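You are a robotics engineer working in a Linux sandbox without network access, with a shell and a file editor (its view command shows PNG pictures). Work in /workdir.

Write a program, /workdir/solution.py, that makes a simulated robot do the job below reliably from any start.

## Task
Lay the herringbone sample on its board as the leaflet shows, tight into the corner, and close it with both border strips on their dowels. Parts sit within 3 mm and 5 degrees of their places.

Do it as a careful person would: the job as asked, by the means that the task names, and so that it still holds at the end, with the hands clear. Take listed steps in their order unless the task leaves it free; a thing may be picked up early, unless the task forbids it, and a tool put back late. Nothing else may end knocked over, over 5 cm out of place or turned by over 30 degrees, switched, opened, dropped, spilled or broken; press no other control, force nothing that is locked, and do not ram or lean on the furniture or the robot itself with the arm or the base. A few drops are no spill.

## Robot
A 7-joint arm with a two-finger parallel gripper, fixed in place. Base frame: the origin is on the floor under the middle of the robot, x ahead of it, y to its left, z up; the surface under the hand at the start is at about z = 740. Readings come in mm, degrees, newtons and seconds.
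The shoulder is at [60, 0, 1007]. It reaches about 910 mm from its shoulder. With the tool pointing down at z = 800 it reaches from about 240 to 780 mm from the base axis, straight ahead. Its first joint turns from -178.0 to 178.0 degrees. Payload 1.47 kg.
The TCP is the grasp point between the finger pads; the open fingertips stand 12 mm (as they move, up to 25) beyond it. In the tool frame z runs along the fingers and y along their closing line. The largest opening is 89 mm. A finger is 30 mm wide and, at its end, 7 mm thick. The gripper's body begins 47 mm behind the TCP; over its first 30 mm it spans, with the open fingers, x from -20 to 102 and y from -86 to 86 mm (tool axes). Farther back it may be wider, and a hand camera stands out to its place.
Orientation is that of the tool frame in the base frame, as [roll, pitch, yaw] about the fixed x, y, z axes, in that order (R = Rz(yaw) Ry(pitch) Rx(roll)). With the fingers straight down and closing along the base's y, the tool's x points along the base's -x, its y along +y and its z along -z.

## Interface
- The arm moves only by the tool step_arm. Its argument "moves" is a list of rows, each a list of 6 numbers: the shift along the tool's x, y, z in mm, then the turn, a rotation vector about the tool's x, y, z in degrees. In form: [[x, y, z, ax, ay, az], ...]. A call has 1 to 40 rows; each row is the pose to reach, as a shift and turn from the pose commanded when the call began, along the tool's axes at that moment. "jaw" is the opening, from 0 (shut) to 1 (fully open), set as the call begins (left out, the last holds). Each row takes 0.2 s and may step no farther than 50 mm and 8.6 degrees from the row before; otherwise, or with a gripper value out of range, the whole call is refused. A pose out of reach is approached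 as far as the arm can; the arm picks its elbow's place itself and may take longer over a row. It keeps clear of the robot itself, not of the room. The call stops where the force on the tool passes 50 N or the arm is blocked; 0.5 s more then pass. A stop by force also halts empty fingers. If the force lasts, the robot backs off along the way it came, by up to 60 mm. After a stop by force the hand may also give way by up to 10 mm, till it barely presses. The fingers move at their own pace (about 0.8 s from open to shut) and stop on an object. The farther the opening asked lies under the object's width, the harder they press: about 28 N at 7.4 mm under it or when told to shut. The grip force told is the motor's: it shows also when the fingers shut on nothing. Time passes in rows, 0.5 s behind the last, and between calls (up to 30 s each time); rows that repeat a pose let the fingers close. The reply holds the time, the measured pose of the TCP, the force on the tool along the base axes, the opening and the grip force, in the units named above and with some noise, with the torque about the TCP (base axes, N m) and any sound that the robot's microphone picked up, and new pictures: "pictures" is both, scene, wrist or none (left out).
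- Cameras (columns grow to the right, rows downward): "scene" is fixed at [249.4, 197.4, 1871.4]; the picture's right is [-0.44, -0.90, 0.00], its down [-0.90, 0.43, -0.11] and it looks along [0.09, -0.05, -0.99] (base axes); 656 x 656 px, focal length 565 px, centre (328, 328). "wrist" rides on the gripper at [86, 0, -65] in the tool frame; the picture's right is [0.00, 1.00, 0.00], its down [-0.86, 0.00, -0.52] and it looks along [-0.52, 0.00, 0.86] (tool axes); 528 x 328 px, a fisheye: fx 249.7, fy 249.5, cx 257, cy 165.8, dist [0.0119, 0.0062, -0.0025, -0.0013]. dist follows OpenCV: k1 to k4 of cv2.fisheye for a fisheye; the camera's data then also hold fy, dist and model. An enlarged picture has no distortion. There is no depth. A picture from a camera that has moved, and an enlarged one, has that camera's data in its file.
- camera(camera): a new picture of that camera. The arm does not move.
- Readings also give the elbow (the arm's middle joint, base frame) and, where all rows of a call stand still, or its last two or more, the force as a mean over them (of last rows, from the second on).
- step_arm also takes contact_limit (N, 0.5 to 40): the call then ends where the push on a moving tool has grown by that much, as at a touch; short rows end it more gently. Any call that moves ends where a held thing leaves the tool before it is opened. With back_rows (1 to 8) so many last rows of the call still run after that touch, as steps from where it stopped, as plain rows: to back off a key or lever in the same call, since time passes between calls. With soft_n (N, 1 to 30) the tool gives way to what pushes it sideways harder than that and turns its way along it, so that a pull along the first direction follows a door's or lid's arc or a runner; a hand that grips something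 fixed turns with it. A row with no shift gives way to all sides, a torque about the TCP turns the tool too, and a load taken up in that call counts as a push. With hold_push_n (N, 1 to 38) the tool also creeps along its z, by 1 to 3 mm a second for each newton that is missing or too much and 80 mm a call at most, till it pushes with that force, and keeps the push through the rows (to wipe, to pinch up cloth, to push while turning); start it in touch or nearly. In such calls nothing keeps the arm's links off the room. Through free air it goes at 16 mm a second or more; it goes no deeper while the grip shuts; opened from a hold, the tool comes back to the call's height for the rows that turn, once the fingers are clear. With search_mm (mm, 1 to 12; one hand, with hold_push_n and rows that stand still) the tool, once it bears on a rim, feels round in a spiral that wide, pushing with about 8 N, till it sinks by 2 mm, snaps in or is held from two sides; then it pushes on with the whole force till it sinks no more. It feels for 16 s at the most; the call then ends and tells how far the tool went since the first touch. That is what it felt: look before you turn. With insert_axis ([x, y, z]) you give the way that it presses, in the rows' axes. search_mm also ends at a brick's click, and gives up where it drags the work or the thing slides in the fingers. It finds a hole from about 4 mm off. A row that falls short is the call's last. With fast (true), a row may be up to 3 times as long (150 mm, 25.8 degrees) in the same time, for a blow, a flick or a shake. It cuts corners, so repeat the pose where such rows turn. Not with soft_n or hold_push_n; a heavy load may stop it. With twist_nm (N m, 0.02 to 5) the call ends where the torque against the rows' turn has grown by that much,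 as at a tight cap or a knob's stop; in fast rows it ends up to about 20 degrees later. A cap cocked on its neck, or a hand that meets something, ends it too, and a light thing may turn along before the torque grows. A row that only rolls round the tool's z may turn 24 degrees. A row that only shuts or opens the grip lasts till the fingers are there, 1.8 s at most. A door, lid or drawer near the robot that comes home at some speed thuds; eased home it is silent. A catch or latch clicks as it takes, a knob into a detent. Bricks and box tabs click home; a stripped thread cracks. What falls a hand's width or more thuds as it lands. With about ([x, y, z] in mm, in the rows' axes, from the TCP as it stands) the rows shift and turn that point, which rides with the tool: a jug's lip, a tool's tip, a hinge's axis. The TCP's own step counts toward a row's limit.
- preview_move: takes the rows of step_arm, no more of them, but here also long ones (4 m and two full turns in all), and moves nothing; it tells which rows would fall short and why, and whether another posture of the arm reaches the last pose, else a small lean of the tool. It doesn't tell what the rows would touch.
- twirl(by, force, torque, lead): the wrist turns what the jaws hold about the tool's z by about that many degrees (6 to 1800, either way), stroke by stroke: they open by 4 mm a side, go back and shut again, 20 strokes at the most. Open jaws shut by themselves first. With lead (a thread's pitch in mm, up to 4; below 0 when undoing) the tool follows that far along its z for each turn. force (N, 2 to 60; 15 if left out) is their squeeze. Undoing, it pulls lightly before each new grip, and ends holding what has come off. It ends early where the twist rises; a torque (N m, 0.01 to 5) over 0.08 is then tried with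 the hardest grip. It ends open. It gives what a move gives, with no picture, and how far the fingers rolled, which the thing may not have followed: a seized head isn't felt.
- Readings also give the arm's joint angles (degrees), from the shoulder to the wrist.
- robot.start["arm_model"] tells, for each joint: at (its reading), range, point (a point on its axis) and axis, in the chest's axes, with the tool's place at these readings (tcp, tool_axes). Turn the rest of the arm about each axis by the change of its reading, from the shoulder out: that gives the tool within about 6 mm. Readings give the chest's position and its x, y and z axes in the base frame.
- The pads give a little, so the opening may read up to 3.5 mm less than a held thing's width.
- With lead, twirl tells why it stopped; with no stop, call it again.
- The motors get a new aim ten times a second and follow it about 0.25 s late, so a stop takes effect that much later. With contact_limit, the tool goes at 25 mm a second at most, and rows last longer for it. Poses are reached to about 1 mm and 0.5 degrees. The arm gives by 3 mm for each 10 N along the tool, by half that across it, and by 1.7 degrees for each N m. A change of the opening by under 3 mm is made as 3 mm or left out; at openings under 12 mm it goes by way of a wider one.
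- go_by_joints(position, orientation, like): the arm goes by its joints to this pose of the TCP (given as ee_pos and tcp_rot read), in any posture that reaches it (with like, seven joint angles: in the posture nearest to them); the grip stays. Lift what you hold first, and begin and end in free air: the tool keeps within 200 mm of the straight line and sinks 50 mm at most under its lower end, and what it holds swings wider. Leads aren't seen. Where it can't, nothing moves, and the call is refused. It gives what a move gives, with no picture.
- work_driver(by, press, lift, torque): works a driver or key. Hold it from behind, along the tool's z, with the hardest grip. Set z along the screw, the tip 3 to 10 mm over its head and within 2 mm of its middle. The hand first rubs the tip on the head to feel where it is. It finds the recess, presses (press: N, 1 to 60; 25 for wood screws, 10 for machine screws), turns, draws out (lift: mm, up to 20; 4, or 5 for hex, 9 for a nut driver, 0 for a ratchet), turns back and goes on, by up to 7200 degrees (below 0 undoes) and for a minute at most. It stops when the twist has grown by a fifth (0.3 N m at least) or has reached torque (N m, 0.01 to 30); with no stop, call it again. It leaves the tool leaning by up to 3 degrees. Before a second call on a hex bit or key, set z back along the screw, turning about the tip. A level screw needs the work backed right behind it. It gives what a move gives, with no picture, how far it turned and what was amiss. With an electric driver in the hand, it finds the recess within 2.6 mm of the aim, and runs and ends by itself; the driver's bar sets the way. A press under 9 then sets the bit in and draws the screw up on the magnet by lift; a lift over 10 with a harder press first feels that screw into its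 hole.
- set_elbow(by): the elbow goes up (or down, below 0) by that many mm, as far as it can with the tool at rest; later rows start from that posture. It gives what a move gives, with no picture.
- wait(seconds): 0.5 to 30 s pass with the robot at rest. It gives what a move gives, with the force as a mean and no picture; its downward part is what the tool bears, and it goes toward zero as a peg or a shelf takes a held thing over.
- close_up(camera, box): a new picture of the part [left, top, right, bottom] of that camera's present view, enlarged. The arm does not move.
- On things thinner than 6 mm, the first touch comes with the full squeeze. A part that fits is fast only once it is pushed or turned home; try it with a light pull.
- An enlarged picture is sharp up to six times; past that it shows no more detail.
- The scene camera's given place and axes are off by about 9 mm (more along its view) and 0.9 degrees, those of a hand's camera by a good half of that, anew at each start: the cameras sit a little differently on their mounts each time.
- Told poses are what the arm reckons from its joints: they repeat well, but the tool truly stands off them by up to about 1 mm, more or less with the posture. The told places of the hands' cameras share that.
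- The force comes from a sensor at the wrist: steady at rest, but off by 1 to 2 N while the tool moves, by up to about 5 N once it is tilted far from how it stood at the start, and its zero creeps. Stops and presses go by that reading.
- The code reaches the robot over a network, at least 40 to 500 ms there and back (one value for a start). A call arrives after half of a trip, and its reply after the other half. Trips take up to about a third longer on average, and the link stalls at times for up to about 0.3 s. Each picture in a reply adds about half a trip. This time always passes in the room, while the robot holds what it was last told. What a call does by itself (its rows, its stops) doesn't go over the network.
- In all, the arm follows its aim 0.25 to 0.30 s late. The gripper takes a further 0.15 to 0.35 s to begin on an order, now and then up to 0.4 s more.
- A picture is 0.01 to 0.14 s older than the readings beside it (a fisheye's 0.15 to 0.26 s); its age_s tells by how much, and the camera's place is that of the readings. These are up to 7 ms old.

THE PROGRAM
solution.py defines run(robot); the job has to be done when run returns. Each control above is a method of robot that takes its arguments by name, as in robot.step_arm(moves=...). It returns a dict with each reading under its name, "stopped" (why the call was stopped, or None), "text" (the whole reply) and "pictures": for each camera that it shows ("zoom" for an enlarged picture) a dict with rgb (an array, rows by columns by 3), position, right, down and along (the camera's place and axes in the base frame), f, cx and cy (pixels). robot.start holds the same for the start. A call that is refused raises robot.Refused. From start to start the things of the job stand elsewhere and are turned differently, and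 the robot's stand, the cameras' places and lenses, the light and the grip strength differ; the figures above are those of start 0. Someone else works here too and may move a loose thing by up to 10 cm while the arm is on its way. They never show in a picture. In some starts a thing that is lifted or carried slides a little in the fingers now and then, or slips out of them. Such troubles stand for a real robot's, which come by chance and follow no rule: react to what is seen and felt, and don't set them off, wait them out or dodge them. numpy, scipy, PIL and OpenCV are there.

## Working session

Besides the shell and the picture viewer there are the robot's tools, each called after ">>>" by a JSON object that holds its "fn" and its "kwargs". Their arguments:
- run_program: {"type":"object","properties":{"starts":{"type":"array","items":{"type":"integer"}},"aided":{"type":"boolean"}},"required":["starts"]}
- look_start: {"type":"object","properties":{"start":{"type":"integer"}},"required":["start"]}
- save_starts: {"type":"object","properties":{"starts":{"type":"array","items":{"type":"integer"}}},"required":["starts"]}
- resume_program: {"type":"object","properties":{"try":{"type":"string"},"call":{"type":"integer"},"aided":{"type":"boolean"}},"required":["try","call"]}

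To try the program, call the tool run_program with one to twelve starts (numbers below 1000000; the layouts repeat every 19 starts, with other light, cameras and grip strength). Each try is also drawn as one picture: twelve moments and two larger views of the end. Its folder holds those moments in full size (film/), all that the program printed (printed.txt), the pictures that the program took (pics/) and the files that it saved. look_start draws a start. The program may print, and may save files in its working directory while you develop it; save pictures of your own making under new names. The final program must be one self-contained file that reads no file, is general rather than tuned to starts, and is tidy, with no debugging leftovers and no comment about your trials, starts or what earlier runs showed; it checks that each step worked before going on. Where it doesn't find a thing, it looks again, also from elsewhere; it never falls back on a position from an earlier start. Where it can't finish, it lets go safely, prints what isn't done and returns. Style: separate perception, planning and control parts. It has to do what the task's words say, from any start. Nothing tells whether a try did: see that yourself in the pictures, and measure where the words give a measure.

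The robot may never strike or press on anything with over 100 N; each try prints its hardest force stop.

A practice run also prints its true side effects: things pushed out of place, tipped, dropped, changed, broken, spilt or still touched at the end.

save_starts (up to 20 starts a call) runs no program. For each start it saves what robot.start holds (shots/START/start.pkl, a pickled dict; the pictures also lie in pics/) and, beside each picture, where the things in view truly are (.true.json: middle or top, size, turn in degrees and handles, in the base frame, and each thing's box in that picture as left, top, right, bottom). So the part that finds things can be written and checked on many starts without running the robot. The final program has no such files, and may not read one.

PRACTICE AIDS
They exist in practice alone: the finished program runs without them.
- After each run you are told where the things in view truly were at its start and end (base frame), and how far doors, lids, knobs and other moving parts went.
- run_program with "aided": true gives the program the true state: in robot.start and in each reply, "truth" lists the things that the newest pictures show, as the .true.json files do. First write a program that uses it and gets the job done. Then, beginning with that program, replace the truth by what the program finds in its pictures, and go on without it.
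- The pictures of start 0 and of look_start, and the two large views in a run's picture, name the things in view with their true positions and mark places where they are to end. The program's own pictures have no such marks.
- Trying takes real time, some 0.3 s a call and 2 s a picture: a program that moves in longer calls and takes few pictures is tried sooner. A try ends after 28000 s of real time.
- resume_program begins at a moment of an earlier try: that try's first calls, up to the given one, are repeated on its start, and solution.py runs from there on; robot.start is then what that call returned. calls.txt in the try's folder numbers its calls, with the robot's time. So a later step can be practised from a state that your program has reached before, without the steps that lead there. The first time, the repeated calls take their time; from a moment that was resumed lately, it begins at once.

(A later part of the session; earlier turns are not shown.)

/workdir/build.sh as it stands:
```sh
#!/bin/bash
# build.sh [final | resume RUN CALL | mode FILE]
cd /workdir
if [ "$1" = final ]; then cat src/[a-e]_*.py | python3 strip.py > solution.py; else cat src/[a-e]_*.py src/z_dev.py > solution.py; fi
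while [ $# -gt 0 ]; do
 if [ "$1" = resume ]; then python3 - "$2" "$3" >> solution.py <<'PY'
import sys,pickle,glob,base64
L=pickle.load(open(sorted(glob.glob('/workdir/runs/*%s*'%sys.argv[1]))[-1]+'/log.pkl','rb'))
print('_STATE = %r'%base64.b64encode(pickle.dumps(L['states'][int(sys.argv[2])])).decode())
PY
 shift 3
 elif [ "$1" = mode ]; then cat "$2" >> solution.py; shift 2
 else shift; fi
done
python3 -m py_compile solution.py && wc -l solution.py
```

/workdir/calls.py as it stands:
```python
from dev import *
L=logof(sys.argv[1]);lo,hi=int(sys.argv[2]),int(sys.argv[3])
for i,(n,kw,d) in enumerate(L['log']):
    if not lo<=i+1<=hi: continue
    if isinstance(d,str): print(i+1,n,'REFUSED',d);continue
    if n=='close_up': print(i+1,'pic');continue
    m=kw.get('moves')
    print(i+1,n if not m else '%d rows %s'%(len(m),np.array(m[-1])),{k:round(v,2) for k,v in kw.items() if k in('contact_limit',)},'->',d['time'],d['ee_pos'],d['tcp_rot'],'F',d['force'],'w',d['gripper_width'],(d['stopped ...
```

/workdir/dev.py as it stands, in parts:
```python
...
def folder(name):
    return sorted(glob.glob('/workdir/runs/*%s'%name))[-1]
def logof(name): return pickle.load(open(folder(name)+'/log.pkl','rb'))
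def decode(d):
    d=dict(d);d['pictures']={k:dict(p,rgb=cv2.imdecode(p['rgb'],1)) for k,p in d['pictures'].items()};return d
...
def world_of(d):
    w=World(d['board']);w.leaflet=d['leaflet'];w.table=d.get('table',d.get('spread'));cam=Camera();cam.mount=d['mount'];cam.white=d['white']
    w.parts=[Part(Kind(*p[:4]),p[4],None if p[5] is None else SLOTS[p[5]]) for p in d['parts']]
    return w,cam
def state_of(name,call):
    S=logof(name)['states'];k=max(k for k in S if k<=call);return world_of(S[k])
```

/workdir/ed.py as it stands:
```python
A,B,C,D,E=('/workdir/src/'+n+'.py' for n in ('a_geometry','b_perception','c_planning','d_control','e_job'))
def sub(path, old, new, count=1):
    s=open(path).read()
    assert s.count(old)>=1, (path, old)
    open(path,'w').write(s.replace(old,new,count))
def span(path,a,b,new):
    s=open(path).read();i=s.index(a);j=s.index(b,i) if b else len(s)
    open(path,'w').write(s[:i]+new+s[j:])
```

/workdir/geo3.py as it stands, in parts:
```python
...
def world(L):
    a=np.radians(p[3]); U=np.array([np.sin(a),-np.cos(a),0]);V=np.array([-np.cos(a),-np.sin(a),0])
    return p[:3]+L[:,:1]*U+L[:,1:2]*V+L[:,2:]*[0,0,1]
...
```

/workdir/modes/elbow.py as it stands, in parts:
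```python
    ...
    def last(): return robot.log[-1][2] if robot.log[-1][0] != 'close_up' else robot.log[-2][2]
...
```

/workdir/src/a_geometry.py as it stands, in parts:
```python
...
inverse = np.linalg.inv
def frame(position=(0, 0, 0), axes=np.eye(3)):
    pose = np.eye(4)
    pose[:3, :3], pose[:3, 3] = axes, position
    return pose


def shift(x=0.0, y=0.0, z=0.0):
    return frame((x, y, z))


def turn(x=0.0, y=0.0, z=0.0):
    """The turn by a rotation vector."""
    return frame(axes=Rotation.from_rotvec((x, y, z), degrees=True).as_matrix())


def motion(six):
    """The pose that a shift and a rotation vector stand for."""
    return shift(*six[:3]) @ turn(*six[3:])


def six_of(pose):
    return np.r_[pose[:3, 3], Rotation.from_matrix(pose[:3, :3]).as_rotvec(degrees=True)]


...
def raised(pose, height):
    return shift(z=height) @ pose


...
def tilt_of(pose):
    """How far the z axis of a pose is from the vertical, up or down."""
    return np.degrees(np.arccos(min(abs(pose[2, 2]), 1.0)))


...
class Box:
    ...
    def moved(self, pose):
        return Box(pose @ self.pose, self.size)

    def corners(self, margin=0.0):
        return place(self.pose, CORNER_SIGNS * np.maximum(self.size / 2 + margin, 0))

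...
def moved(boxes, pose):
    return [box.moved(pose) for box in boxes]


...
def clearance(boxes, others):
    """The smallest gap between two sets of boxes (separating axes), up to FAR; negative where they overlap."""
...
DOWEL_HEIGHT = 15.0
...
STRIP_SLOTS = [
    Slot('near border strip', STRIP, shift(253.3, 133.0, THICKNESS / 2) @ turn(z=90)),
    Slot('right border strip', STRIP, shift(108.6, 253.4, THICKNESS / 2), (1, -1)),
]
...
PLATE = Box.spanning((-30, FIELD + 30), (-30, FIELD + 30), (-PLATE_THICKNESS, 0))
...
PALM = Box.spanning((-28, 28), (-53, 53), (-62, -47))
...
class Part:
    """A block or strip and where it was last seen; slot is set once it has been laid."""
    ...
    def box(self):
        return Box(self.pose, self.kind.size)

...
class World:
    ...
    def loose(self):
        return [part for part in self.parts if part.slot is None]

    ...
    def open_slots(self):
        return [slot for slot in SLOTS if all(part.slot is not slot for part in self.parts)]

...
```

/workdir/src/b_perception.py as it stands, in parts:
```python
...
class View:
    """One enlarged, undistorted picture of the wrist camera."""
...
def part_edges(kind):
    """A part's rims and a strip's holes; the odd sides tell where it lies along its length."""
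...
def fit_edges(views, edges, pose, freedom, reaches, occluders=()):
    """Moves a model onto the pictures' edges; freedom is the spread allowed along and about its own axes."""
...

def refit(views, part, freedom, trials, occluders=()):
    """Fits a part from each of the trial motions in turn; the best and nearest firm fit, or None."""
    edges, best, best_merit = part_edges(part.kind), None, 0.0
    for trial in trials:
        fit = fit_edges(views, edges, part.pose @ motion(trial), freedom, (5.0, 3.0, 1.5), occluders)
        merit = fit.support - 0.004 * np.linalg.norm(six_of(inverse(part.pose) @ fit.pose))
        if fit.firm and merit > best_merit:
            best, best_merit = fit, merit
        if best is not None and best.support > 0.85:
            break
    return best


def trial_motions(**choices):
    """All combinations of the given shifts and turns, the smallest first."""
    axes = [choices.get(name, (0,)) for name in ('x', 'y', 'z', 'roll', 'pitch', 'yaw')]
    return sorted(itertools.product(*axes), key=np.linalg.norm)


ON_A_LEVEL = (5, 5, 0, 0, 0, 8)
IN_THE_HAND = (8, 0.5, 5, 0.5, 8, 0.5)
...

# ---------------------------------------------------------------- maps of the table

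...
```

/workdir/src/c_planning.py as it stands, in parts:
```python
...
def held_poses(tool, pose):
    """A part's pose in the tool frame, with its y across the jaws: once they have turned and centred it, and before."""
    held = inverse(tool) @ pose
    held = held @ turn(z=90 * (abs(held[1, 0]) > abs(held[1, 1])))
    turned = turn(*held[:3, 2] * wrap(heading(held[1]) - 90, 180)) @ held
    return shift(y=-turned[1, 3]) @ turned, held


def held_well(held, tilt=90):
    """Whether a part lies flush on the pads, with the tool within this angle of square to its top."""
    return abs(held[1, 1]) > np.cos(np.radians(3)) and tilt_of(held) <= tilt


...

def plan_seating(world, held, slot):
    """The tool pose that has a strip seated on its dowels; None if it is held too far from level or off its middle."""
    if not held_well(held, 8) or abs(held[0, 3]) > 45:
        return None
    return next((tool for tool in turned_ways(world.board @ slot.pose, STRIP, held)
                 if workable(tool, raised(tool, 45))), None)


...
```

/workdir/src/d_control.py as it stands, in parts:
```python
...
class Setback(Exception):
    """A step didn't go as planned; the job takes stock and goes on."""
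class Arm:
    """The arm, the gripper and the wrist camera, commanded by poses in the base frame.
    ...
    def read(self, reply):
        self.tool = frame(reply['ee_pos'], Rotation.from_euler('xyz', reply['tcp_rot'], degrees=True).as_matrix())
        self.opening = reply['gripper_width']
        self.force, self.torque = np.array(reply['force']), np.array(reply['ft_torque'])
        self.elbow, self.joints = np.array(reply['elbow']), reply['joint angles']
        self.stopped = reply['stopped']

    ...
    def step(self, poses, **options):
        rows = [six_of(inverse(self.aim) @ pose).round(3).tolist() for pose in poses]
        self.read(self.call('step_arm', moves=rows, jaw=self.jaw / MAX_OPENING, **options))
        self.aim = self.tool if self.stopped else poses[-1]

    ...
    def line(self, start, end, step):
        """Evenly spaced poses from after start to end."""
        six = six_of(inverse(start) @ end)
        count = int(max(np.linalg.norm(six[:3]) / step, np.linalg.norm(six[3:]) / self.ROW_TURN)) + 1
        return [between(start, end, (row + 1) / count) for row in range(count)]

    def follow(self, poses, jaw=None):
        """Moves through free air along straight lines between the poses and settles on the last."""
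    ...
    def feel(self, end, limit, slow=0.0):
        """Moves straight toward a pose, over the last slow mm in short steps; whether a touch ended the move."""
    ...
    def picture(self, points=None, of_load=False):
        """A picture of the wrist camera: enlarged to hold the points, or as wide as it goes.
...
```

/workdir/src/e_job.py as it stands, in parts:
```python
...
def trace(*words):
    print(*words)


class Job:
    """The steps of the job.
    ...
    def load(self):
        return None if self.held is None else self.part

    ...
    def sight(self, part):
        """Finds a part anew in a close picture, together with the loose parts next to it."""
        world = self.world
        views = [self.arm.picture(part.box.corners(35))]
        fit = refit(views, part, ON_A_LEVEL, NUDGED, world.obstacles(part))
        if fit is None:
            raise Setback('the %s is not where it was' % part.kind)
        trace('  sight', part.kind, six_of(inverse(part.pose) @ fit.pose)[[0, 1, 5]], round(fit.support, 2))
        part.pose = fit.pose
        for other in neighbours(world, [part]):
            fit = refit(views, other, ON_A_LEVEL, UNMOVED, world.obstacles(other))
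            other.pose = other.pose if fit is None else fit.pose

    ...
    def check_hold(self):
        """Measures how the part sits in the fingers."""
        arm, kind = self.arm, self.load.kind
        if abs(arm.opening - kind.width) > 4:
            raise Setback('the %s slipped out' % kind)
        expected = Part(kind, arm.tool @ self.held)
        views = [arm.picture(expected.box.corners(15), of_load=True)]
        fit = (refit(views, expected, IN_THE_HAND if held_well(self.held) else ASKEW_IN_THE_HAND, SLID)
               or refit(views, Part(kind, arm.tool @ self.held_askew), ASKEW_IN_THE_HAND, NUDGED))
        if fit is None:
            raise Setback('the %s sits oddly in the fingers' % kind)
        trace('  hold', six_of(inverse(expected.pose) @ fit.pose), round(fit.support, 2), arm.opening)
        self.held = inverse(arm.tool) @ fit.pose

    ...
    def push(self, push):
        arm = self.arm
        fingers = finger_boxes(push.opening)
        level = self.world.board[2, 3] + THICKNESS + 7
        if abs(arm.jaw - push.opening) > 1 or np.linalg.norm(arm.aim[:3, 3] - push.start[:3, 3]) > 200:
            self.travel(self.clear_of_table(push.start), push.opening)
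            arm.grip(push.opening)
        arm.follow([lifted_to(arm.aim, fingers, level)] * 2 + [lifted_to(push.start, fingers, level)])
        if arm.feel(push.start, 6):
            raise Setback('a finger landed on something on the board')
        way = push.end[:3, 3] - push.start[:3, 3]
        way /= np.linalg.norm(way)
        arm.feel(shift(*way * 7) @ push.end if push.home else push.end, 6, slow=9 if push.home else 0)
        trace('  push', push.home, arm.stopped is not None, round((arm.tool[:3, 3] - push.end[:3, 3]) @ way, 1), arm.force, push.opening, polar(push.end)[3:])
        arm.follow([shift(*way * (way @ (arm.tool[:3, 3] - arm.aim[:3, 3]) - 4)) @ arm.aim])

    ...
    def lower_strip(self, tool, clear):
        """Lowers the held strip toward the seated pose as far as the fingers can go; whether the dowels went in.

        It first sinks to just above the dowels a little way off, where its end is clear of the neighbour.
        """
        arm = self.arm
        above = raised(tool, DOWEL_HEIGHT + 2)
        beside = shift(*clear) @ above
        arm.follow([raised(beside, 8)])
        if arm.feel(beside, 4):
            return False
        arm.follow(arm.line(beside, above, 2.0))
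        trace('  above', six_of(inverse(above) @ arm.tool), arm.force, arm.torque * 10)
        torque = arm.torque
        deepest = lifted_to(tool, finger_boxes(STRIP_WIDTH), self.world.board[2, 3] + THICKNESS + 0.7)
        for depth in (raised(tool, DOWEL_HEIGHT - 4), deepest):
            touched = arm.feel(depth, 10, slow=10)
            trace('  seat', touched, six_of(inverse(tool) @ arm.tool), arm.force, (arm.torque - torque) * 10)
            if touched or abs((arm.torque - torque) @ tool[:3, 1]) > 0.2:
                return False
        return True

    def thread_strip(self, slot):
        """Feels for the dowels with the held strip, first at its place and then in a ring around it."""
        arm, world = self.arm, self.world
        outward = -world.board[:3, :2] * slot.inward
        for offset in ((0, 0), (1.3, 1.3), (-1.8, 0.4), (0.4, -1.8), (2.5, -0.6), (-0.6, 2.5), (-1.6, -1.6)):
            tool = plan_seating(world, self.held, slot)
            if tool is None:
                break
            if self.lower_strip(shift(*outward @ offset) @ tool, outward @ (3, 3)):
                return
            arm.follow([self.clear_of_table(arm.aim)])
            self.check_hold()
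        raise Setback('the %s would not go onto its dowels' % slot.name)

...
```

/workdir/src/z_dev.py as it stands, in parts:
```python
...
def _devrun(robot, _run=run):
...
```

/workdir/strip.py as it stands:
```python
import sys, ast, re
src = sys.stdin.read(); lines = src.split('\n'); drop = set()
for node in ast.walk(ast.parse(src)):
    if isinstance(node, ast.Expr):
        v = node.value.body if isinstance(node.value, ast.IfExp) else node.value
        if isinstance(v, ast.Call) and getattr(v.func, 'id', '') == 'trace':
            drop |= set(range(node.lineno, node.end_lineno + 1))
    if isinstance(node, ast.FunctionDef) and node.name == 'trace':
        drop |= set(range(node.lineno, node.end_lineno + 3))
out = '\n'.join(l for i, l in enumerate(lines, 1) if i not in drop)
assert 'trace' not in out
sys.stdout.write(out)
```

View /workdir/v/show.png

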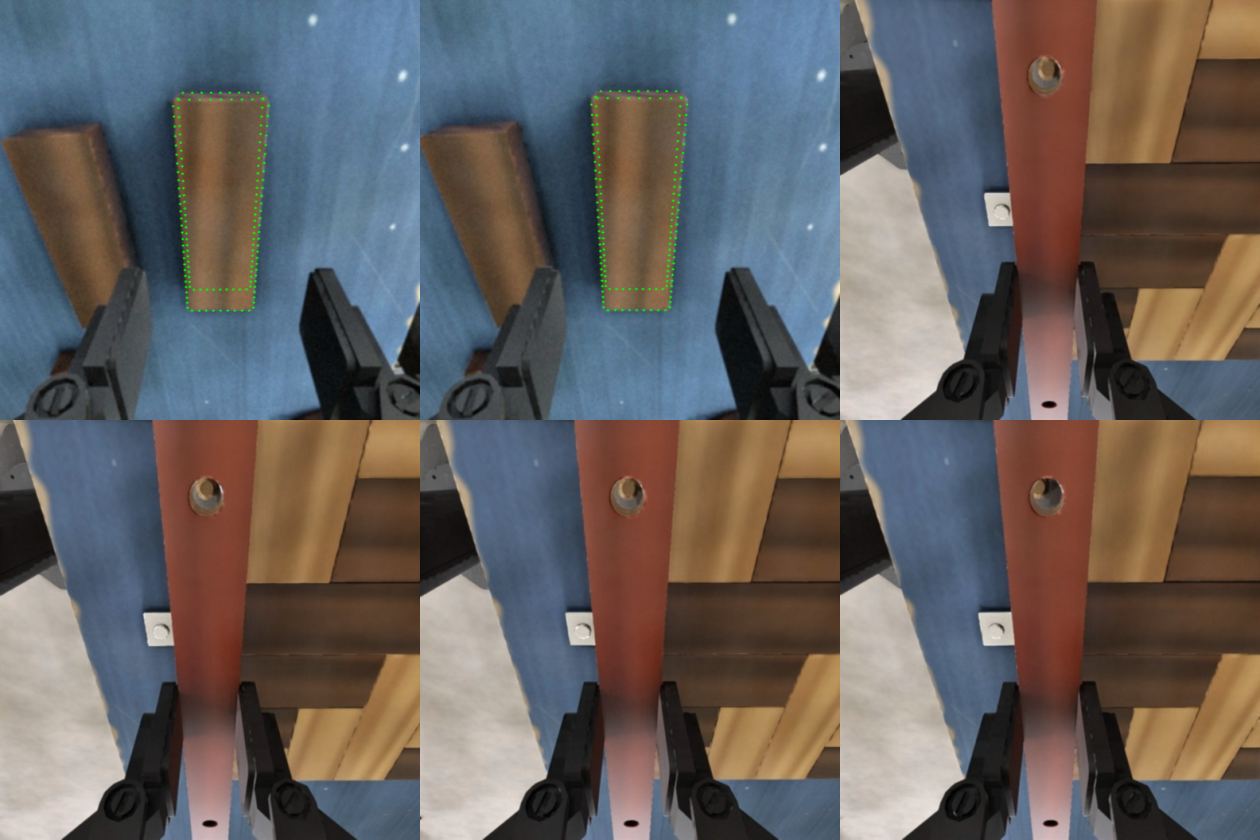

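```bash
cd /workdir && cat > /tmp/e1.py <<'EOF'
from ed import *
span(B,'def refit(','def trial_motions','''def refit(views, part, freedom, trials, occluders=()):
    """Fits a part from each of the trial motions in turn; the best and nearest fit that is firm, or None.

    A part that has hardly moved may lack one faint edge.
    """
    edges, best, best_merit = part_edges(part.kind), None, 0.0
    for trial in trials:
        fit = fit_edges(views, edges, part.pose @ motion(trial), freedom, (5.0, 3.0, 1.5), occluders)
        change = np.linalg.norm(six_of(inverse(part.pose) @ fit.pose))
        merit = fit.support - 0.004 * change
        if (fit.firm or (change < 2.5 and fit.support > 0.8)) and merit > best_merit:
            best, best_merit = fit, merit
            if fit.firm and fit.support > 0.85:
                break
    return best


''')
sub(E,'''        """Feels for the dowels with the held strip, first at its place and then in a ring around it."""''','''        """Feels for the dowels with the held strip, first at its place and then in rings around it."""''')
sub(E,'for offset in ((0, 0), (1.3, 1.3), (-1.8, 0.4), (0.4, -1.8), (2.5, -0.6), (-0.6, 2.5), (-1.6, -1.6)):','for offset in DOWEL_SEARCH:')
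sub(C,'''def plan_seating(''','''DOWEL_SEARCH = [radius * turn(z=angle)[:2, 0] for radius, angles in (
    (0.0, (0,)), (2.0, (0, 120, 240, 60, 180, 300)), (3.5, (30, 90, 150, 210, 270, 330))) for angle in angles]


def plan_seating(''')
sub(C,'if not held_well(held, 8) or abs(held[0, 3]) > 45:','if not held_well(held, 10) or abs(held[0, 3]) > 45:')
EOF
python3 /tmp/e1.py; cat > modes/slips.py <<'EOF'
def _slips(robot, chance=0.7, per_slot=1):
    rng = np.random.default_rng(int(abs(robot.start['ee_pos'][0] * 1000 + robot.start['ee_pos'][1] * 10)))
    jobs = []; init = Job.__init__; step = Arm.step; count = Counter(); rolled = set()
    def __init__(s, r): init(s, r); jobs.append(s)
    def bad(arm, poses, **o):
        job = jobs[0]
        if job.load is not None and not o and len(poses) > 5 and arm.jaw == 0 and job.world.open_slots():
            slot = job.world.open_slots()[0]
            zone = [Box(job.world.board @ PLATE.pose, PLATE.size + (0, 0, 400))]
            near = [i for i, p in enumerate(poses[:-1]) if i and clearance([Box(p @ job.held, job.load.kind.size)], zone) < 0]
            if near and slot not in rolled:
                rolled.add(slot)
                if rng.random() < chance:
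                    k = int(rng.choice(near)) if rng.random() < 0.75 else int(rng.integers(1, near[0] + 1))
                    step(arm, poses[:k]); arm.jaw = job.load.kind.width + 12
                    step(arm, poses[k:k + 3]); arm.jaw = 0; step(arm, [arm.aim])
                    raise Setback('INJECTED slip of the %s' % job.load.kind)
        return step(arm, poses, **o)
    Job.__init__ = __init__; Arm.step = bad
    try: _devrun.__defaults__[0](robot)
    finally: Job.__init__ = init; Arm.step = step
_MODE = _slips
EOF
./build.sh mode modes/slips.py
```

```text
2053 solution.py
```

>>> {"fn": "run_program", "kwargs": {"starts": [0,3], "aided": true}}

```text
start 0: the program ran to its end; ended at 1615 s after 938 calls; force stops 0; side effects: none; picture: runs/023_start0/film.png
truly, at the start (base frame, mm): long oak block middle [303.0, 451.0, 749.0], turned -78.0 degrees; square walnut block middle [655.0, -148.0, 749.0], turned -81.0 degrees; long walnut block middle [292.0, -330.0, 749.0], turned 58.0 degrees; long oak block middle [378.0, 414.0, 749.0], turned -88.0 degrees; square oak block middle [283.0, 65.0, 749.0], turned -174.0 degrees; short walnut block middle [457.0, -178.0, 749.0], turned -8.0 degrees; long walnut block middle [379.0, -366.0, 749.0], turned -91.0 degrees; long oak block middle [489.0, 428.0, 749.0], turned -110.0 degrees; short oak block middle [290.0, 221.0, 749.0], turned 95.0 degrees; long walnut block middle [454.0, -281.0, 749.0], turned 83.0 degrees; long walnut block middle [518.0, -355.0, 749.0], turned -89.0 degrees; long oak block middle [488.0, 228.0, 749.0], turned -152.0 degrees; short walnut block middle [320.0, -191.0, 749.0], turned -59.0 degrees; short oak block middle [648.0, 331.0, 749.0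], turned 108.0 degrees; square walnut block middle [651.0, -284.0, 749.0], turned 137.0 degrees; square oak block middle [327.0, 305.0, 749.0], turned 16.0 degrees
truly, at the end (base frame, mm): long oak block middle [436.0, -28.0, 761.0], turned 90.0 degrees; square walnut block middle [556.0, 11.0, 761.0], turned 90.0 degrees; long walnut block middle [396.0, 51.0, 761.0], turned -180.0 degrees; long oak block middle [476.0, 11.0, 761.0], turned -90.0 degrees; square oak block middle [357.0, -67.0, 761.0], turned 0.0 degrees; short walnut block middle [376.0, 12.0, 761.0], turned 0.0 degrees; long walnut block middle [476.0, 131.0, 761.0], turned 0.0 degrees; long oak block middle [516.0, 51.0, 761.0], turned -90.0 degrees; short oak block middle [357.0, 111.0, 761.0], turned 90.0 degrees; long walnut block middle [437.0, 91.0, 761.0], turned -180.0 degrees; long walnut block middle [516.0, -68.0, 761.0], turned 0.0 degrees; long oak block middle [556.0, 91.0, 761.0], turned -90.0 degrees; short walnut block middle [536.0, -28.0, 761.0], turned 0.0 degrees; short oak block middle [396.0, -48.0, 761.0], turned -90.0 degrees; square walnut block middle [357.0, -28.0, 761.0], turned 90.0 degrees; square oak block middle [397.0, 131.0, 761.0], turned 0.0 degrees
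Taking stock again: INJECTED slip of the long oak block.
Taking stock again: INJECTED slip of the long walnut block.
Taking stock again: INJECTED slip of the long oak block.
Taking stock again: INJECTED slip of the square oak block.
Taking stock again: INJECTED slip of the long walnut block.
Taking stock again: the arm was stopped (stopped in row 3: the held thing left the tool; the commanded pose is now the measured one).
Taking stock again: INJECTED slip of the short walnut block.
Taking stock again: the short walnut block is not where it was.
Taking stock again: INJECTED slip of the long oak block.
Taking stock again: INJECTED slip of the square oak block.
Taking stock again: INJECTED slip of the long walnut block.
Taking stock again: INJECTED slip of the square walnut block.
Taking stock again: INJECTED slip of the border strip.
Taking stock again: the right border strip would not go onto its dowels.
The sample is laid and closed with both border strips.
calls 938 cpu 97

start 3: the program ran to its end; ended at 1927 s after 1088 calls; force stops 0; side effects: none; picture: runs/023_start3/film.png
truly, at the start (base frame, mm): long oak block middle [302.0, 439.0, 749.0], turned -96.0 degrees; square walnut block middle [563.0, -241.0, 749.0], turned 50.0 degrees; long walnut block middle [309.0, -267.0, 749.0], turned -84.0 degrees; long oak block middle [372.0, 411.0, 749.0], turned -97.0 degrees; square oak block middle [365.0, 303.0, 749.0], turned 172.0 degrees; short walnut block middle [285.0, -136.0, 749.0], turned 126.0 degrees; long walnut block middle [372.0, -380.0, 749.0], turned -93.0 degrees; long oak block middle [443.0, 463.0, 749.0], turned -90.0 degrees; short oak block middle [281.0, 303.0, 749.0], turned -125.0 degrees; long walnut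 block middle [445.0, -369.0, 749.0], turned -88.0 degrees; long walnut block middle [637.0, -326.0, 749.0], turned 175.0 degrees; long oak block middle [455.0, 297.0, 749.0], turned -75.0 degrees; short walnut block middle [406.0, -236.0, 749.0], turned 116.0 degrees; short oak block middle [305.0, 204.0, 749.0], turned 175.0 degrees; square walnut block middle [497.0, -170.0, 749.0], turned 106.0 degrees; square oak block middle [631.0, 115.0, 749.0], turned 105.0 degrees
truly, at the end (base frame, mm): long oak block middle [556.0, 91.0, 761.0], turned -90.0 degrees; square walnut block middle [357.0, -28.0, 761.0], turned 90.0 degrees; long walnut block middle [436.0, 91.0, 761.0], turned 0.0 degrees; long oak block middle [516.0, 51.0, 761.0], turned -90.0 degrees; square oak block middle [397.0, 131.0, 761.0], turned 90.0 degrees; short walnut block middle [376.0, 12.0, 761.0], turned -180.0 degrees; long walnut block middle [397.0, 51.0, 761.0], turned 0.0 degrees; long oak block middle [476.0, 11.0, 761.0], turned -90.0 degrees; short oak block middle [397.0, -48.0, 761.0], turned 90.0 degrees; long walnut block middle [516.0, -68.0, 761.0], turned 0.0 degrees; long walnut block middle [476.0, 131.0, 761.0], turned -180.0 degrees; long oak block middle [436.0, -29.0, 761.0], turned 90.0 degrees; short walnut block middle [536.0, -28.0, 761.0], turned -180.0 degrees; short oak block middle [357.0, 111.0, 761.0], turned -90.0 degrees; square walnut block middle [556.0, 11.0, 761.0], turned -90.0 degrees; square oak block middle [357.0, -67.0, 761.0], turned 90.0 degrees
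Taking stock again: INJECTED slip of the long oak block.
Taking stock again: INJECTED slip of the long walnut block.
Taking stock again: INJECTED slip of the square walnut block.
Taking stock again: the square walnut block is not where it was.
Taking stock again: the square walnut block is not where it was.
Taking stock again: INJECTED slip of the long oak block.
Taking stock again: INJECTED slip of the long walnut block.
Taking stock again: INJECTED slip of the short walnut block.
Taking stock again: INJECTED slip of the long oak block.
Taking stock again: INJECTED slip of the short oak block.
Taking stock again: INJECTED slip of the long walnut block.
Taking stock again: INJECTED slip of the long walnut block.
Taking stock again: INJECTED slip of the long oak block.
Taking stock again: INJECTED slip of the short walnut block.
Taking stock again: INJECTED slip of the short oak block.
Taking stock again: the near border strip would not go onto its dowels.
Taking stock again: the near border strip would not go onto its dowels.
Taking stock again: INJECTED slip of the border strip.
The sample is laid and closed with both border strips.
calls 1088 cpu 119
```

```bash
cd /workdir && for s in 0 3; do echo == $s; grep -E "Taking stock|  search |missing \[|drag|park" runs/023_start$s/trace.txt | grep -v "search around" | grep -v INJ | cut -c1-150;  done; sed -n '/near border strip 1/,$p' runs/023_start3/trace.txt | grep -v -E "candidate|inspect|press" | cut -c1-140 | head -60;  sed -n '/right border strip 1/,$p' runs/023_start0/trace.txt | grep -v -E "candidate|inspect|press" | cut -c1-140 | head -40
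```

```text
== 0
[22] missing []
[39]   search 3.08 ('long oak block', 19.0, array([495. , 214.5, 757.5, -19.8,  -3.3,  16.6]))
[90]   search 2.81 ('long walnut block', 19.0, array([ 501.3, -111.5,  761.5,    0. ,    0. ,  124.8]))
[167]   search 2.86 ('long oak block', 19.0, array([519.2, 146.8, 780.5,   0. ,   0. ,  83.6]))
[214]   search 3.16 ('square oak block', 40.0, array([376.5, 218.4, 760. ,   0. ,   0. ,  10.4]))
[222]   park [380.  280.  760.9  43.   16.2  39. ]
[280]   search 2.57 ('long walnut block', 19.0, array([ 485.9, -220.7,  764.1,    8. ,  -13.8,  103.7]))
[286] Taking stock again: the arm was stopped (stopped in row 3: the held thing left the tool; the commanded pose is now the measured one).
[294]   search 2.66 ('long walnut block', 19.0, array([ 481.3, -230.7,  762.5,    6.4,  -12.6,  108.4]))
[341]   search 2.4 ('short walnut block', 19.0, array([485.6, -98.4, 765.7,   2.2,  -1.4, -15.7]))
[343] Taking stock again: the short walnut block is not where it was.
[350]   search 2.65 ('short walnut block', 19.0, array([ 483.4, -100.5,  761.5,    0. ,    0. ,  -16.7]))
[401]   search 2.98 ('long oak block', 19.0, array([476.7, 169.8, 780.5,   0. ,   0. ,  94.7]))
[448]   search 2.96 ('square oak block', 19.0, array([338.5,  93.2, 769.6,  24.1,  26.2,  85.4]))
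[459]   park [360.  260.  749.5  -0.    0.  -94.1]
[683]   search 2.74 ('square walnut block', 19.0, array([327.3, -43.3, 761.5,   0. ,   0. ,  15. ]))
[775]   search 2.92 ('border strip', 19.0, array([555.7, 268.5, 768.8,  -5.4,   7.2,  90.1]))
[887] Taking stock again: the right border strip would not go onto its dowels.
== 3
[22] missing []
[40]   search 2.74 ('long oak block', 40.0, array([413.9, 365.1, 760.4,  36.4,  35.7,  84. ]))
[49]   park [ 560.  -400.   760.9   43.2  -15.2  -36.6]
[60]   search 3.13 ('long oak block', 19.0, array([ 555.2, -405.8,  749.5,    0. ,    0. ,  -39.1]))
[157]   search 2.51 ('square walnut block', 19.0, array([526. , -71.5, 766.2,   3. ,   1.8, -26. ]))
[159] Taking stock again: the square walnut block is not where it was.
[166]   search 2.47 ('square walnut block', 19.0, array([526.2, -71.8, 766.3,   3.1,  -3.5,  64.4]))
[168] Taking stock again: the square walnut block is not where it was.
[175]   search 2.68 ('square walnut block', 19.0, array([525.7, -73.7, 761.5,   0. ,   0. ,  63.1]))
[225]   search 2.72 ('long oak block', 19.0, array([512.7,  79.4, 773.6,   9.6,  -8.7,  84.6]))
[301]   search 2.93 ('long walnut block', 19.0, array([ 391.1, -160.4,  755.2,   -5. ,  -25.9,  154.2]))
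[348]   search 2.52 ('short walnut block', 19.0, array([532.6, -43.2, 763.2,  -1.7,  -1.9,   1.8]))
[431]   search 2.68 ('short oak block', 19.0, array([331.9, 137.5, 774.9,  26.2,  -5. ,  23.3]))
[482]   search 2.61 ('long walnut block', 19.0, array([ 422.8, -267.7,  760.8,   -8.2,   -7.1,  -63.6]))
[529]   search 2.83 ('long walnut block', 19.0, array([ 490.2, -131.8,  757.1,   18.2,    1.7,   -8.2]))
[575]   search 3.1 ('long oak block', 19.0, array([472.1, 231. , 749.5,   0. ,   0. ,  27.7]))
[613]   park [ 320.  -220.   749.5   -0.    -0.    94.8]
[684]   search 2.27 ('short oak block', 19.0, array([387.6, 110.3, 780.5,   0. ,   0. , -26.3]))
[849] Taking stock again: the near border strip would not go onto its dowels.
[942] Taking stock again: the near border strip would not go onto its dowels.
[1017]   park [ 640.  -300.   749.5   -0.     0.   152.7]
[1045]   search 3.14 ('border strip', 19.0, array([ 552.2, -166.5,  749.5,    0. ,    0. ,  -14.4]))
[777] near border strip 1
[785]   pick border strip 19.0 [617.3 459.4 749.5   0.    0.  100.5] cost 6.0 [724.9  39.9 776.2  60.7  -0.   -6. ]
[787]   sight border strip [ 0.3  0.6 -0.1] 0.96
[793]   hold [-0.1 -0.1  2.  -0.   0.2  0.1] 0.98 24.0
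[797]   hold [ 0.2 -0.1  1.6 -0.  -1.8 -0.3] 0.86 24.0
[801]   hold [-0.2  0.  -0.2 -0.  -1.1 -0. ] 0.92 24.0
[805]   hold [ 0.1  0.2 -1.  -0.  -0.2  0.1] 0.88 24.0
[809]   hold [-0.   0.  -1.  -0.   0.8  0.1] 0.94 24.0
[813]   hold [-0.   0.1  0.2 -0.  -0.3  0. ] 0.88 24.0
[817]   hold [-0.3 -0.1 -0.5 -0.   0.1  0. ] 0.98 24.0
[821]   hold [ 0.4 -0.1  1.4  0.  -0.8 -0.1] 0.86 24.0
[825]   hold [ 0.4 -0.3  1.3  0.  -1.3 -0.1] 0.91 24.0
[829]   hold [-0.2  0.2 -1.4 -0.1  0.8  0.2] 0.86 24.0
[833]   hold [-0.6 -0.1 -1.2  0.   0.6  0.1] 0.95 24.0
[836]   above [-1.3 -0.3 -0.2  0.3  0.3 -0.4] [-1.3 -2.8 -0.3] [-1.1  0.6  1. ]
[837]   seat True [ -0.5  -0.4 -17.2   0.2   0.4  -0.3] [-1.1 -3.5  0.3] [ 0.   0.  -0.3]
[839]   hold [ 0.4  0.2 -0.1 -0.  -0.1  0. ] 0.95 24.0
[843]   hold [ 0.  -0.  -0.  -0.  -0.1 -0. ] 0.9 24.0
[846]   above [-1.  -0.6 -0.   0.1  0.5 -0. ] [-1.4 -2.8  0.6] [-0.7  0.5  1.6]
[847]   seat True [ -0.1   1.  -16.9  -0.    0.3  -0. ] [ 0.   0.2 -0.2] [ 0.  -0.2 -1.7]
[849]   hold [-0.  -0.   0.7  0.  -0.4 -0.1] 0.88 24.0
[849] Taking stock again: the near border strip would not go onto its dowels.
[863]   search around [441. 280. 759.] missing []
[863] near border strip 2
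[871]   pick border strip 19.0 [440.1 281.  749.5   0.    0.  171.4] cost 0.0 [478.4  35.8 776.6 -44.4   0.    0. ]
[873]   sight border strip [ 0.3  0.2 -0.1] 0.95
[880]   hold [-4.2  0.   1.9 -0.  -0.1  0. ] 0.88 24.0
[882]   hold [ 2.7 -0.4 -0.6  0.1  0.5  0.1] 0.97 24.0
[884]   hold [ 0.   0.3 -0.4 -0.   0.  -0.1] 0.93 24.0
[888]   hold [-0.5  0.2  1.9 -0.   1.1 -0.1] 0.87 24.0
[892]   hold [-0.   0.1  0.1  0.   0.3 -0.1] 0.94 24.0
[896]   hold [-0.1  0.3 -0.4 -0.  -0.1  0.1] 0.96 24.0
[900]   hold [ 0.6 -0.4 -0.9  0.1 -0.4  0.1] 0.96 24.0
[904]   hold [ 0.  -0.  -0.1  0.   0.2 -0. ] 0.91 24.0
[908]   hold [ 0.1 -0.  -0.4 -0.  -0.2  0.1] 0.94 24.0
[912]   hold [-0.6  0.2  0.8 -0.   0.4 -0.1] 0.87 24.0
[916]   hold [-0.2 -0.1  1.1  0.   0.8 -0.3] 0.94 24.0
[920]   hold [ 0.2  0.2 -0.6 -0.  -0.1  0.3] 0.93 24.0
[924]   hold [ 0.7 -0.1 -1.3  0.  -0.1  0.1] 0.95 24.0
[927]   above [-0.9 -0.3  0.3  0.3  0.2 -0.5] [-3.1 -3.3  1.7] [0.4 2.1 2. ]
[928]   seat True [ -1.6  -0.2 -16.6   0.4   0.2  -0.4] [-1.1 -0.1  1.7] [-2.5 -1.3 -2.3]
[930]   hold [-0.5 -0.3 -0.1  0.  -0.   0.1] 0.94 24.0
[934]   above [-1.9 -1.4  0.3  0.6 -0.  -0.2] [ -5.6 -12.4   4.1] [-0.4  1.7  4.4]
[935]   seat True [ -2.2   0.4 -15.1   0.2  -0.9   0.4] [ 0.  -0.5  0. ] [ 0.6 -1.2 -4.3]
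[938]   hold [ 1.  -0.   0.6 -0.   1.2  0.2] 0.94 24.0
[942]   hold [-0.9  0.2  0.9 -0.   0.8 -0.3] 0.94 24.0
[942] Taking stock again: the near border strip would not go onto its dowels.
[956]   search around [441.2 280.3 759. ] missing []
[956] near border strip 3
[965]   pick border strip 19.0 [439.6 281.5 749.5   0.    0.  171.6] cost 0.0 [478.3  35.9 776.6 -44.3   0.    0. ]
[967]   sight border strip [ 0.1  0.3 -0.1] 0.95
[974]   hold [-1.6  0.3  1.3 -0.   0.4 -0. ] 0.92 24.0
[978]   hold [-0.2 -0.3  0.4  0.1  0.5 -0. ] 0.85 24.0
[981]   above [ 0.2 -0.3 -0.6  0.1  0.1  0.1] [ 0.6  0.5 -0.8] [-0.4  0.9 -0.1]
[982]   seat False [ -0.    1.5 -11.8  -0.2   0.1   0. ] [3.1 1.7 0.1] [ 0.1 -1.1  0.6]
[983]   seat False [  0.1   1.4 -11.   -0.1  -0.    0. ] [ 2.8 -0.4 -0.3] [-0.1 -1.2  0.7]
[1000]   laid near border strip [-0.2  0.1  0. ] -0.1521751236060993 0.93
[1000] right border strip 1
[1009]   pick border strip 19.0 [ 739.5 -321.7  749.5    0.     0.    94.9] cost 20.0 [751.5 -25.3 774.2 -59.8  -0.  -20. ]
[1011]   sight border strip [-0.3 -0.4 -0.1] 0.94
[804] right border strip 1
[815]   pick border strip 19.0 [ 572.  -291.8  749.5    0.     0.    86.2] cost 0.0 [592.9 -30.4 776.6 -63.4   0.    0. ]
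[817]   sight border strip [ 0.5  0.4 -0. ] 0.96
[824]   hold [-1.1 -0.1  1.3  0.   0.3 -0. ] 0.88 24.2
[828]   hold [-0.4 -0.5  2.2  0.   1.3  0.2] 0.85 24.2
[832]   hold [-0.2 -0.1  0.7 -0.   1.1  0.1] 0.79 24.2
[836]   hold [ 0.5  0.2 -1.4 -0.1 -0.5 -0.2] 0.86 24.2
[840]   hold [-0.1 -0.2 -0.  -0.   0.2 -0. ] 0.89 24.2
[844]   hold [-0.1  0.1 -0.  -0.1  0.1  0. ] 0.89 24.2
[849]   hold [-0.4 -0.1  1.6 -0.   0.9  0.2] 0.82 24.2
[853]   hold [ 0.1  0.3 -1.2 -0.1  0.7 -0.1] 0.83 24.2
[857]   hold [-0.  -0.1 -0.4 -0.   0.  -0.1] 0.88 24.2
[861]   hold [ 0.2  0.1 -1.1 -0.1 -0.5 -0.1] 0.93 24.2
[865]   above [ 2.3  0.  -1.3 -0.1  0.9 -0.2] [ 6.7 -1.2 -0.9] [ 0.  -2.2  0.8]
[866]   seat True [  1.2   0.3 -17.7  -0.1   0.4  -0.1] [ 1.  -0.4 -0.4] [ 0.5  2.7 -0.7]
[868]   hold [-0.  -0.2  0.3 -0.   0.1  0.1] 0.88 24.2
[872]   above [ 2.2  0.7 -1.6 -0.2  0.5 -0.1] [ 8.4 -3.9 -0.8] [-0.7 -2.7  2.7]
[873]   seat True [  1.4   0.5 -17.3  -0.1   0.3   0.1] [ 1.8 -0.3 -0.4] [ 1.   2.3 -2.5]
[875]   hold [ 0.   0.4 -0.  -0.1  0.2  0. ] 0.86 24.2
[878]   above [ 0.1  1.5 -0.2  0.  -0.1  0.6] [-0.5 -2.3 -0.2] [-0.6 -0.6 -2.3]
[879]   seat True [ -0.4   1.2 -16.6  -0.2   0.    0.6] [ 1.  -0.9 -1.7] [0.6 0.1 2.2]
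[881]   hold [ 0.4 -0.3  0.5  0.1 -0.5 -0.2] 0.93 24.2
[884]   above [ 0.7  1.1 -1.   0.   0.3  0.3] [ 1.  -0.8  1.9] [ 0.5 -0.5 -0.3]
[885]   seat True [ -1.2   0.7 -18.    0.    0.3   0.3] [-0.4 -0.2  0.4] [ 0.1 -0.5  0.4]
[887]   hold [-0.4  0.2 -0.4 -0.   0.1  0.1] 0.86 24.2
[887] Taking stock again: the right border strip would not go onto its dowels.
[900]   search around [ 479.9 -240.1  759. ] missing []
[900] right border strip 2
[904]   pick border strip 19.0 [ 479.2 -240.1  749.5    0.     0.    15. ] cost 0.0 [488.8 -29.1 776.6  44.1  -0.   -0. ]
[906]   sight border strip [-0.4 -0.4  0.2] 0.96
[912]   hold [ 0.2 -0.2  0.8  0.  -0.5  0. ] 0.88 24.2
[915]   above [-0.4 -0.  -0.1 -0.2 -0.1 -0.1] [-0.1 -0.4 -1.4] [ 0.7 -0.4  0. ]
[916]   seat False [ -0.   -0.1 -11.5  -0.2  -0.1  -0. ] [ 0.2 -0.1 -1.3] [-0.4  0.   0. ]
[917]   seat False [-0.   0.1 -9.2 -0.2 -0.1 -0. ] [ 0.1 -0.4 -1.2] [-0.1  0.   0. ]
[933]   laid right border strip [-0.2 -0.2  0. ] 0.030682828588780353 0.87
[938] The sample is laid and closed with both border strips.
```

```bash
cd /workdir && cat > /tmp/e1.py <<'EOF'
from ed import *
span(B,'ON_A_LEVEL = (5','# ---------------------------------------------------------------- maps','''# The freedoms of a fit, and the motions that it is started from.
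ON_A_LEVEL = (5, 5, 0, 0, 0, 8)
SHIFTED_IN_THE_HAND = (8, 0.5, 5, 0.5, 0.05, 0.5)
TIPPED_IN_THE_HAND = (8, 0.5, 5, 0.5, 8, 0.5)
ASKEW_IN_THE_HAND = (8, 2, 5, 8, 8, 8)
ANY_WAY = (5, 5, 5, 8, 8, 8)
UNMOVED = trial_motions()
NUDGED = trial_motions(x=(0, -7, 7), y=(0, -7, 7), yaw=(0, -7, 7))
SAGGED = trial_motions(x=(0, -3, 3), z=(0, -5))
SLID = trial_motions(x=(0, -7, 7, -14, 14, -21, 21), z=(0, -6), pitch=(0, -9, 9, -18, 18))


def fit_load(view, expected, askew):
    """The fit of a held part: as a rule where it is expected or a little off, else tipped or askew; or None."""
    fit = refit([view], expected, SHIFTED_IN_THE_HAND, SAGGED)
    if fit is not None and fit.support > 0.8:
        return fit
    return refit([view], expected, TIPPED_IN_THE_HAND, SLID) or refit([view], askew, ASKEW_IN_THE_HAND, NUDGED)


''')
span(E,"        views = [arm.picture(expected.box.corners(15), of_load=True)]","        if fit is None:\n            raise Setback('the %s sits oddly","""        view = arm.picture(expected.box.corners(15), of_load=True)
        fit = fit_load(view, expected, Part(kind, arm.tool @ self.held_askew))
""")
sub(C,'def held_well(held, tilt=90):','def held_well(held, tilt):')
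span(E,"        arm = self.arm\n        above = raised(tool, DOWEL_HEIGHT + 2)","        trace('  above'","""        arm = self.arm
        beside = shift(*clear) @ raised(tool, DOWEL_HEIGHT + 2.5)
        arm.follow([raised(beside, 8)])
        if arm.feel(beside, 4):
            beside = raised(beside, arm.tool[2, 3] - beside[2, 3] + 1.5)
            arm.follow([beside])
        above = shift(*-clear) @ beside
        arm.follow(arm.line(beside, above, 2.0))
""")
sub(E,"trace('  above', six_of","trace('  above', round(above[2, 3] - tool[2, 3], 1), six_of")
EOF
python3 /tmp/e1.py; cat > t_hold.py <<'EOF'
from dev import *
import re
R={}
for name in sys.argv[1:]:
    T=open(folder(name)+'/trace.txt').read();LL=logof(name);L=LL['log'];S=LL['states']
    _,cam=state_of(name,100)
    ks=list(map(int,re.findall(r'\[(\d+)\]   hold',T)))
    for k in ks:
        k0=max(c for c in S if c<=k-1);w,_=world_of(S[k0])
        d=[l[2] for l in L[k0:k] if l[0]=='step_arm' and l[2]['grip_force']>10 and l[2]['gripper_width']>10][0]
        t=frame(d['ee_pos'],Rotation.from_euler('xyz',d['tcp_rot'],degrees=True).as_matrix())
        p=min(w.loose(),key=lambda p:clearance([p.box],[Box(t@shift(z=20),np.ones(3))]))
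        a,b=held_poses(t,p.pose);last=[l[2] for l in L[:k] if l[0]=='step_arm'][-1]
        tool=frame(last['ee_pos'],Rotation.from_euler('xyz',last['tcp_rot'],degrees=True).as_matrix())
        v=View(decode(L[k-1][2])['pictures']['zoom'],cam,moved([PALM],tool))
        e=Part(p.kind,tool@a);f=fit_load(v,e,Part(p.kind,tool@b))
        s=f and six_of(inverse(e.pose)@f.pose)
        if f: R.setdefault(p.kind.length,[]).append(s)
        if f is None or np.linalg.norm(s)>3.2 or abs(s[4])>.1: print(name,k,p.kind,a[:3,3],round(tilt_of(a)),s,f and round(f.support,2))
for k,v in R.items(): print(k,len(v),np.median(v,0),np.std(v,0))
EOF
python3 t_hold.py 022_start26 022_start32 023_start0 023_start3 021_start25
```

```text
022_start26 376 long oak block [ 1.5  0.  44.2] 51 [-4.9  2.1 -0.1 -0.2  0.  -3.2] 0.99
022_start26 380 long oak block [ 1.5  0.  44.2] 51 [-4.   2.4 -0.1 -0.3  0.  -3. ] 0.99
022_start32 647 border strip [-7.1  0.  26. ] 6 [-1.1  0.8  3.2 -0.1 -0.   0.2] 0.91
023_start0 828 border strip [-7.6  0.  27.8] 0 [-1.  -0.6  3.5  0.   1.6  0.2] 0.83
023_start0 840 border strip [-7.6  0.  27.8] 0 [-0.8 -0.7  2.8  0.   2.4  0.1] 0.91
023_start0 844 border strip [-7.6  0.  27.8] 0 [-0.9 -0.6  2.7  0.   2.6  0.1] 0.86
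023_start0 849 border strip [-7.6  0.  27.8] 0 [-0.9 -0.7  4.2  0.1  3.5  0.2] 0.79
023_start0 853 border strip [-7.6  0.  27.8] 0 [-1.1 -0.4  3.   0.   4.   0.1] 0.83
023_start0 857 border strip [-7.6  0.  27.8] 0 [-1.  -0.3  1.7 -0.1  3.6 -0. ] 0.81
023_start0 861 border strip [-7.6  0.  27.8] 0 [-1.1 -0.4  1.8 -0.1  3.7  0. ] 0.92
023_start0 868 border strip [-7.6  0.  27.8] 0 [-1.1 -0.6  2.1  0.   3.8  0.1] 0.87
023_start0 875 border strip [-7.6  0.  27.8] 0 [-1.  -0.2  2.  -0.1  3.9  0.1] 0.83
023_start0 881 border strip [-7.6  0.  27.8] 0 [-0.6 -0.4  2.5  0.1  3.4 -0.1] 0.93
023_start0 887 border strip [-7.6  0.  27.8] 0 [-1.1 -0.2  2.1  0.   3.4 -0.1] 0.84
023_start3 813 border strip [-8.6  0.  25.8] 6 [-0.2 -0.2  4.1 -0.  -0.   0.2] 0.85
023_start3 821 border strip [-8.6  0.  25.8] 6 [ 0.2 -0.1  2.8  0.  -2.9 -0.1] 0.85
023_start3 825 border strip [-8.6  0.  25.8] 6 [ 0.6 -0.3  4.   0.  -4.3 -0.2] 0.91
023_start3 829 border strip [-8.6  0.  25.8] 6 [ 0.5 -0.1  2.5 -0.  -3.5 -0.1] 0.86
023_start3 833 border strip [-8.6  0.  25.8] 6 [-0.7 -0.4  3.3  0.  -0.   0.3] 0.9
023_start3 843 border strip [-8.6  0.  25.8] 6 [-0.4 -0.6  5.3  0.1 -0.   0.4] 0.8
023_start3 849 border strip [-8.6  0.  25.8] 6 [ 0.2 -0.   1.8 -0.  -3.5 -0. ] 0.89
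023_start3 880 border strip [-7.8  0.  27.3] 0 [-3.9  0.   2.1 -0.  -0.   0. ] 0.87
023_start3 892 border strip [-7.8  0.  27.3] 0 [-1.8  0.1  2.9  0.   1.9 -0.1] 0.92
023_start3 920 border strip [-7.8  0.  27.3] 0 [-1.8  0.3  2.3 -0.   2.4  0. ] 0.92
023_start3 938 border strip [-7.8  0.  27.3] 0 [-0.7 -0.1  1.6  0.   3.6  0.3] 0.94
023_start3 942 border strip [-7.8  0.  27.3] 0 [-1.5  0.   2.5  0.   4.4  0. ] 0.94
023_start3 974 border strip [-8.5  0.  26.8] 0 [-3.1  0.4  1.3 -0.1  0.  -0. ] 0.89
021_start25 347 long walnut block [-39.    0.   12.4] 12 [-2.6 -0.   2.4  0.  -0.   0.4] 0.85
021_start25 355 long walnut block [-39.    0.   12.4] 12 [-3.4  0.   3.7  0.  -0.   0.4] 0.83
021_start25 422 long oak block [ 3.8  0.  41.4] 50 [-24.   -0.2   2.8  -0.1  -0.3  -0.4] 0.88
021_start25 424 long oak block [ 3.8  0.  41.4] 50 [-24.7  -0.1   2.3  -0.2   0.3  -0.3] 0.96
120.0 54 [-0.3 -0.1 -0.3  0.  -0.  -0. ] [4.7 0.7 1.1 0.1 0.1 0.6]
40.0 30 [ 0.5 -0.1 -1.1  0.1 -0.  -0. ] [1.  0.5 0.5 0.1 0.  0.1]
80.0 23 [-0.5  0.1 -0.3  0.   0.   0. ] [0.9 0.4 0.6 0.1 0.  0.1]
264.0 67 [-0.9 -0.2  1.6  0.   0.   0. ] [0.9 0.4 1.4 0.1 1.7 0.1]
```

```bash
cd /workdir && python3 - <<'EOF'
from ed import *
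sub(E,'if arm.feel(beside, 4):','if arm.feel(beside, 3, slow=8):')
EOF
./build.sh resume 023_start3 777; python3 calls.py 023_start3 774 778
```

```text
2043 solution.py
774 2 rows [-0.  4.  0.  0.  0. -0.] {} -> 1428.0 [353.7, -103.6, 780.7] [180.0, -0.1, -0.2] F [0.1, 0.5, -0.4] w 0.0  
775 2 rows [  0.    0.  -30.9  -0.   -0.    0. ] {} -> 1429.2 [353.6, -103.3, 811.3] [180.0, -0.2, -0.2] F [0.2, 0.5, -0.3] w 0.0  
776 4 rows [ -3.9 -36.6 -57.8  -0.   11.    0.1] {} -> 1430.7 [349.5, -66.3, 869.2] [179.8, -11.1, -0.2] F [0.4, -0.1, -0.4] w 88.8  
777 pic
778 12 rows [ 111.4 -106.8  -66.2  -13.2   11.4   42.9] {} -> 1434.2 [447.3, 40.6, 954.8] [179.8, -23.3, -45.1] F [0.5, -0.4, -0.9] w 88.8  
```

```bash
cd /workdir && python3 - <<'EOF'
from ed import *
sub('modes/slips.py',"    Job.__init__ = __init__;","""    seating = plan_seating; errors = {s: shift(*turn(z=rng.uniform(0, 360))[:3, 0] * 2.8) for s in STRIP_SLOTS}
    def off_seating(world, held, slot):
        tool = seating(world, held, slot)
        return None if tool is None else errors[slot] @ tool
    globals()['plan_seating'] = off_seating
    Job.__init__ = __init__;""")
sub('modes/slips.py',"Arm.step = step\n_MODE","Arm.step = step; globals()['plan_seating'] = seating\n_MODE")
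EOF
./build.sh mode modes/slips.py
```

```text
2069 solution.py
```

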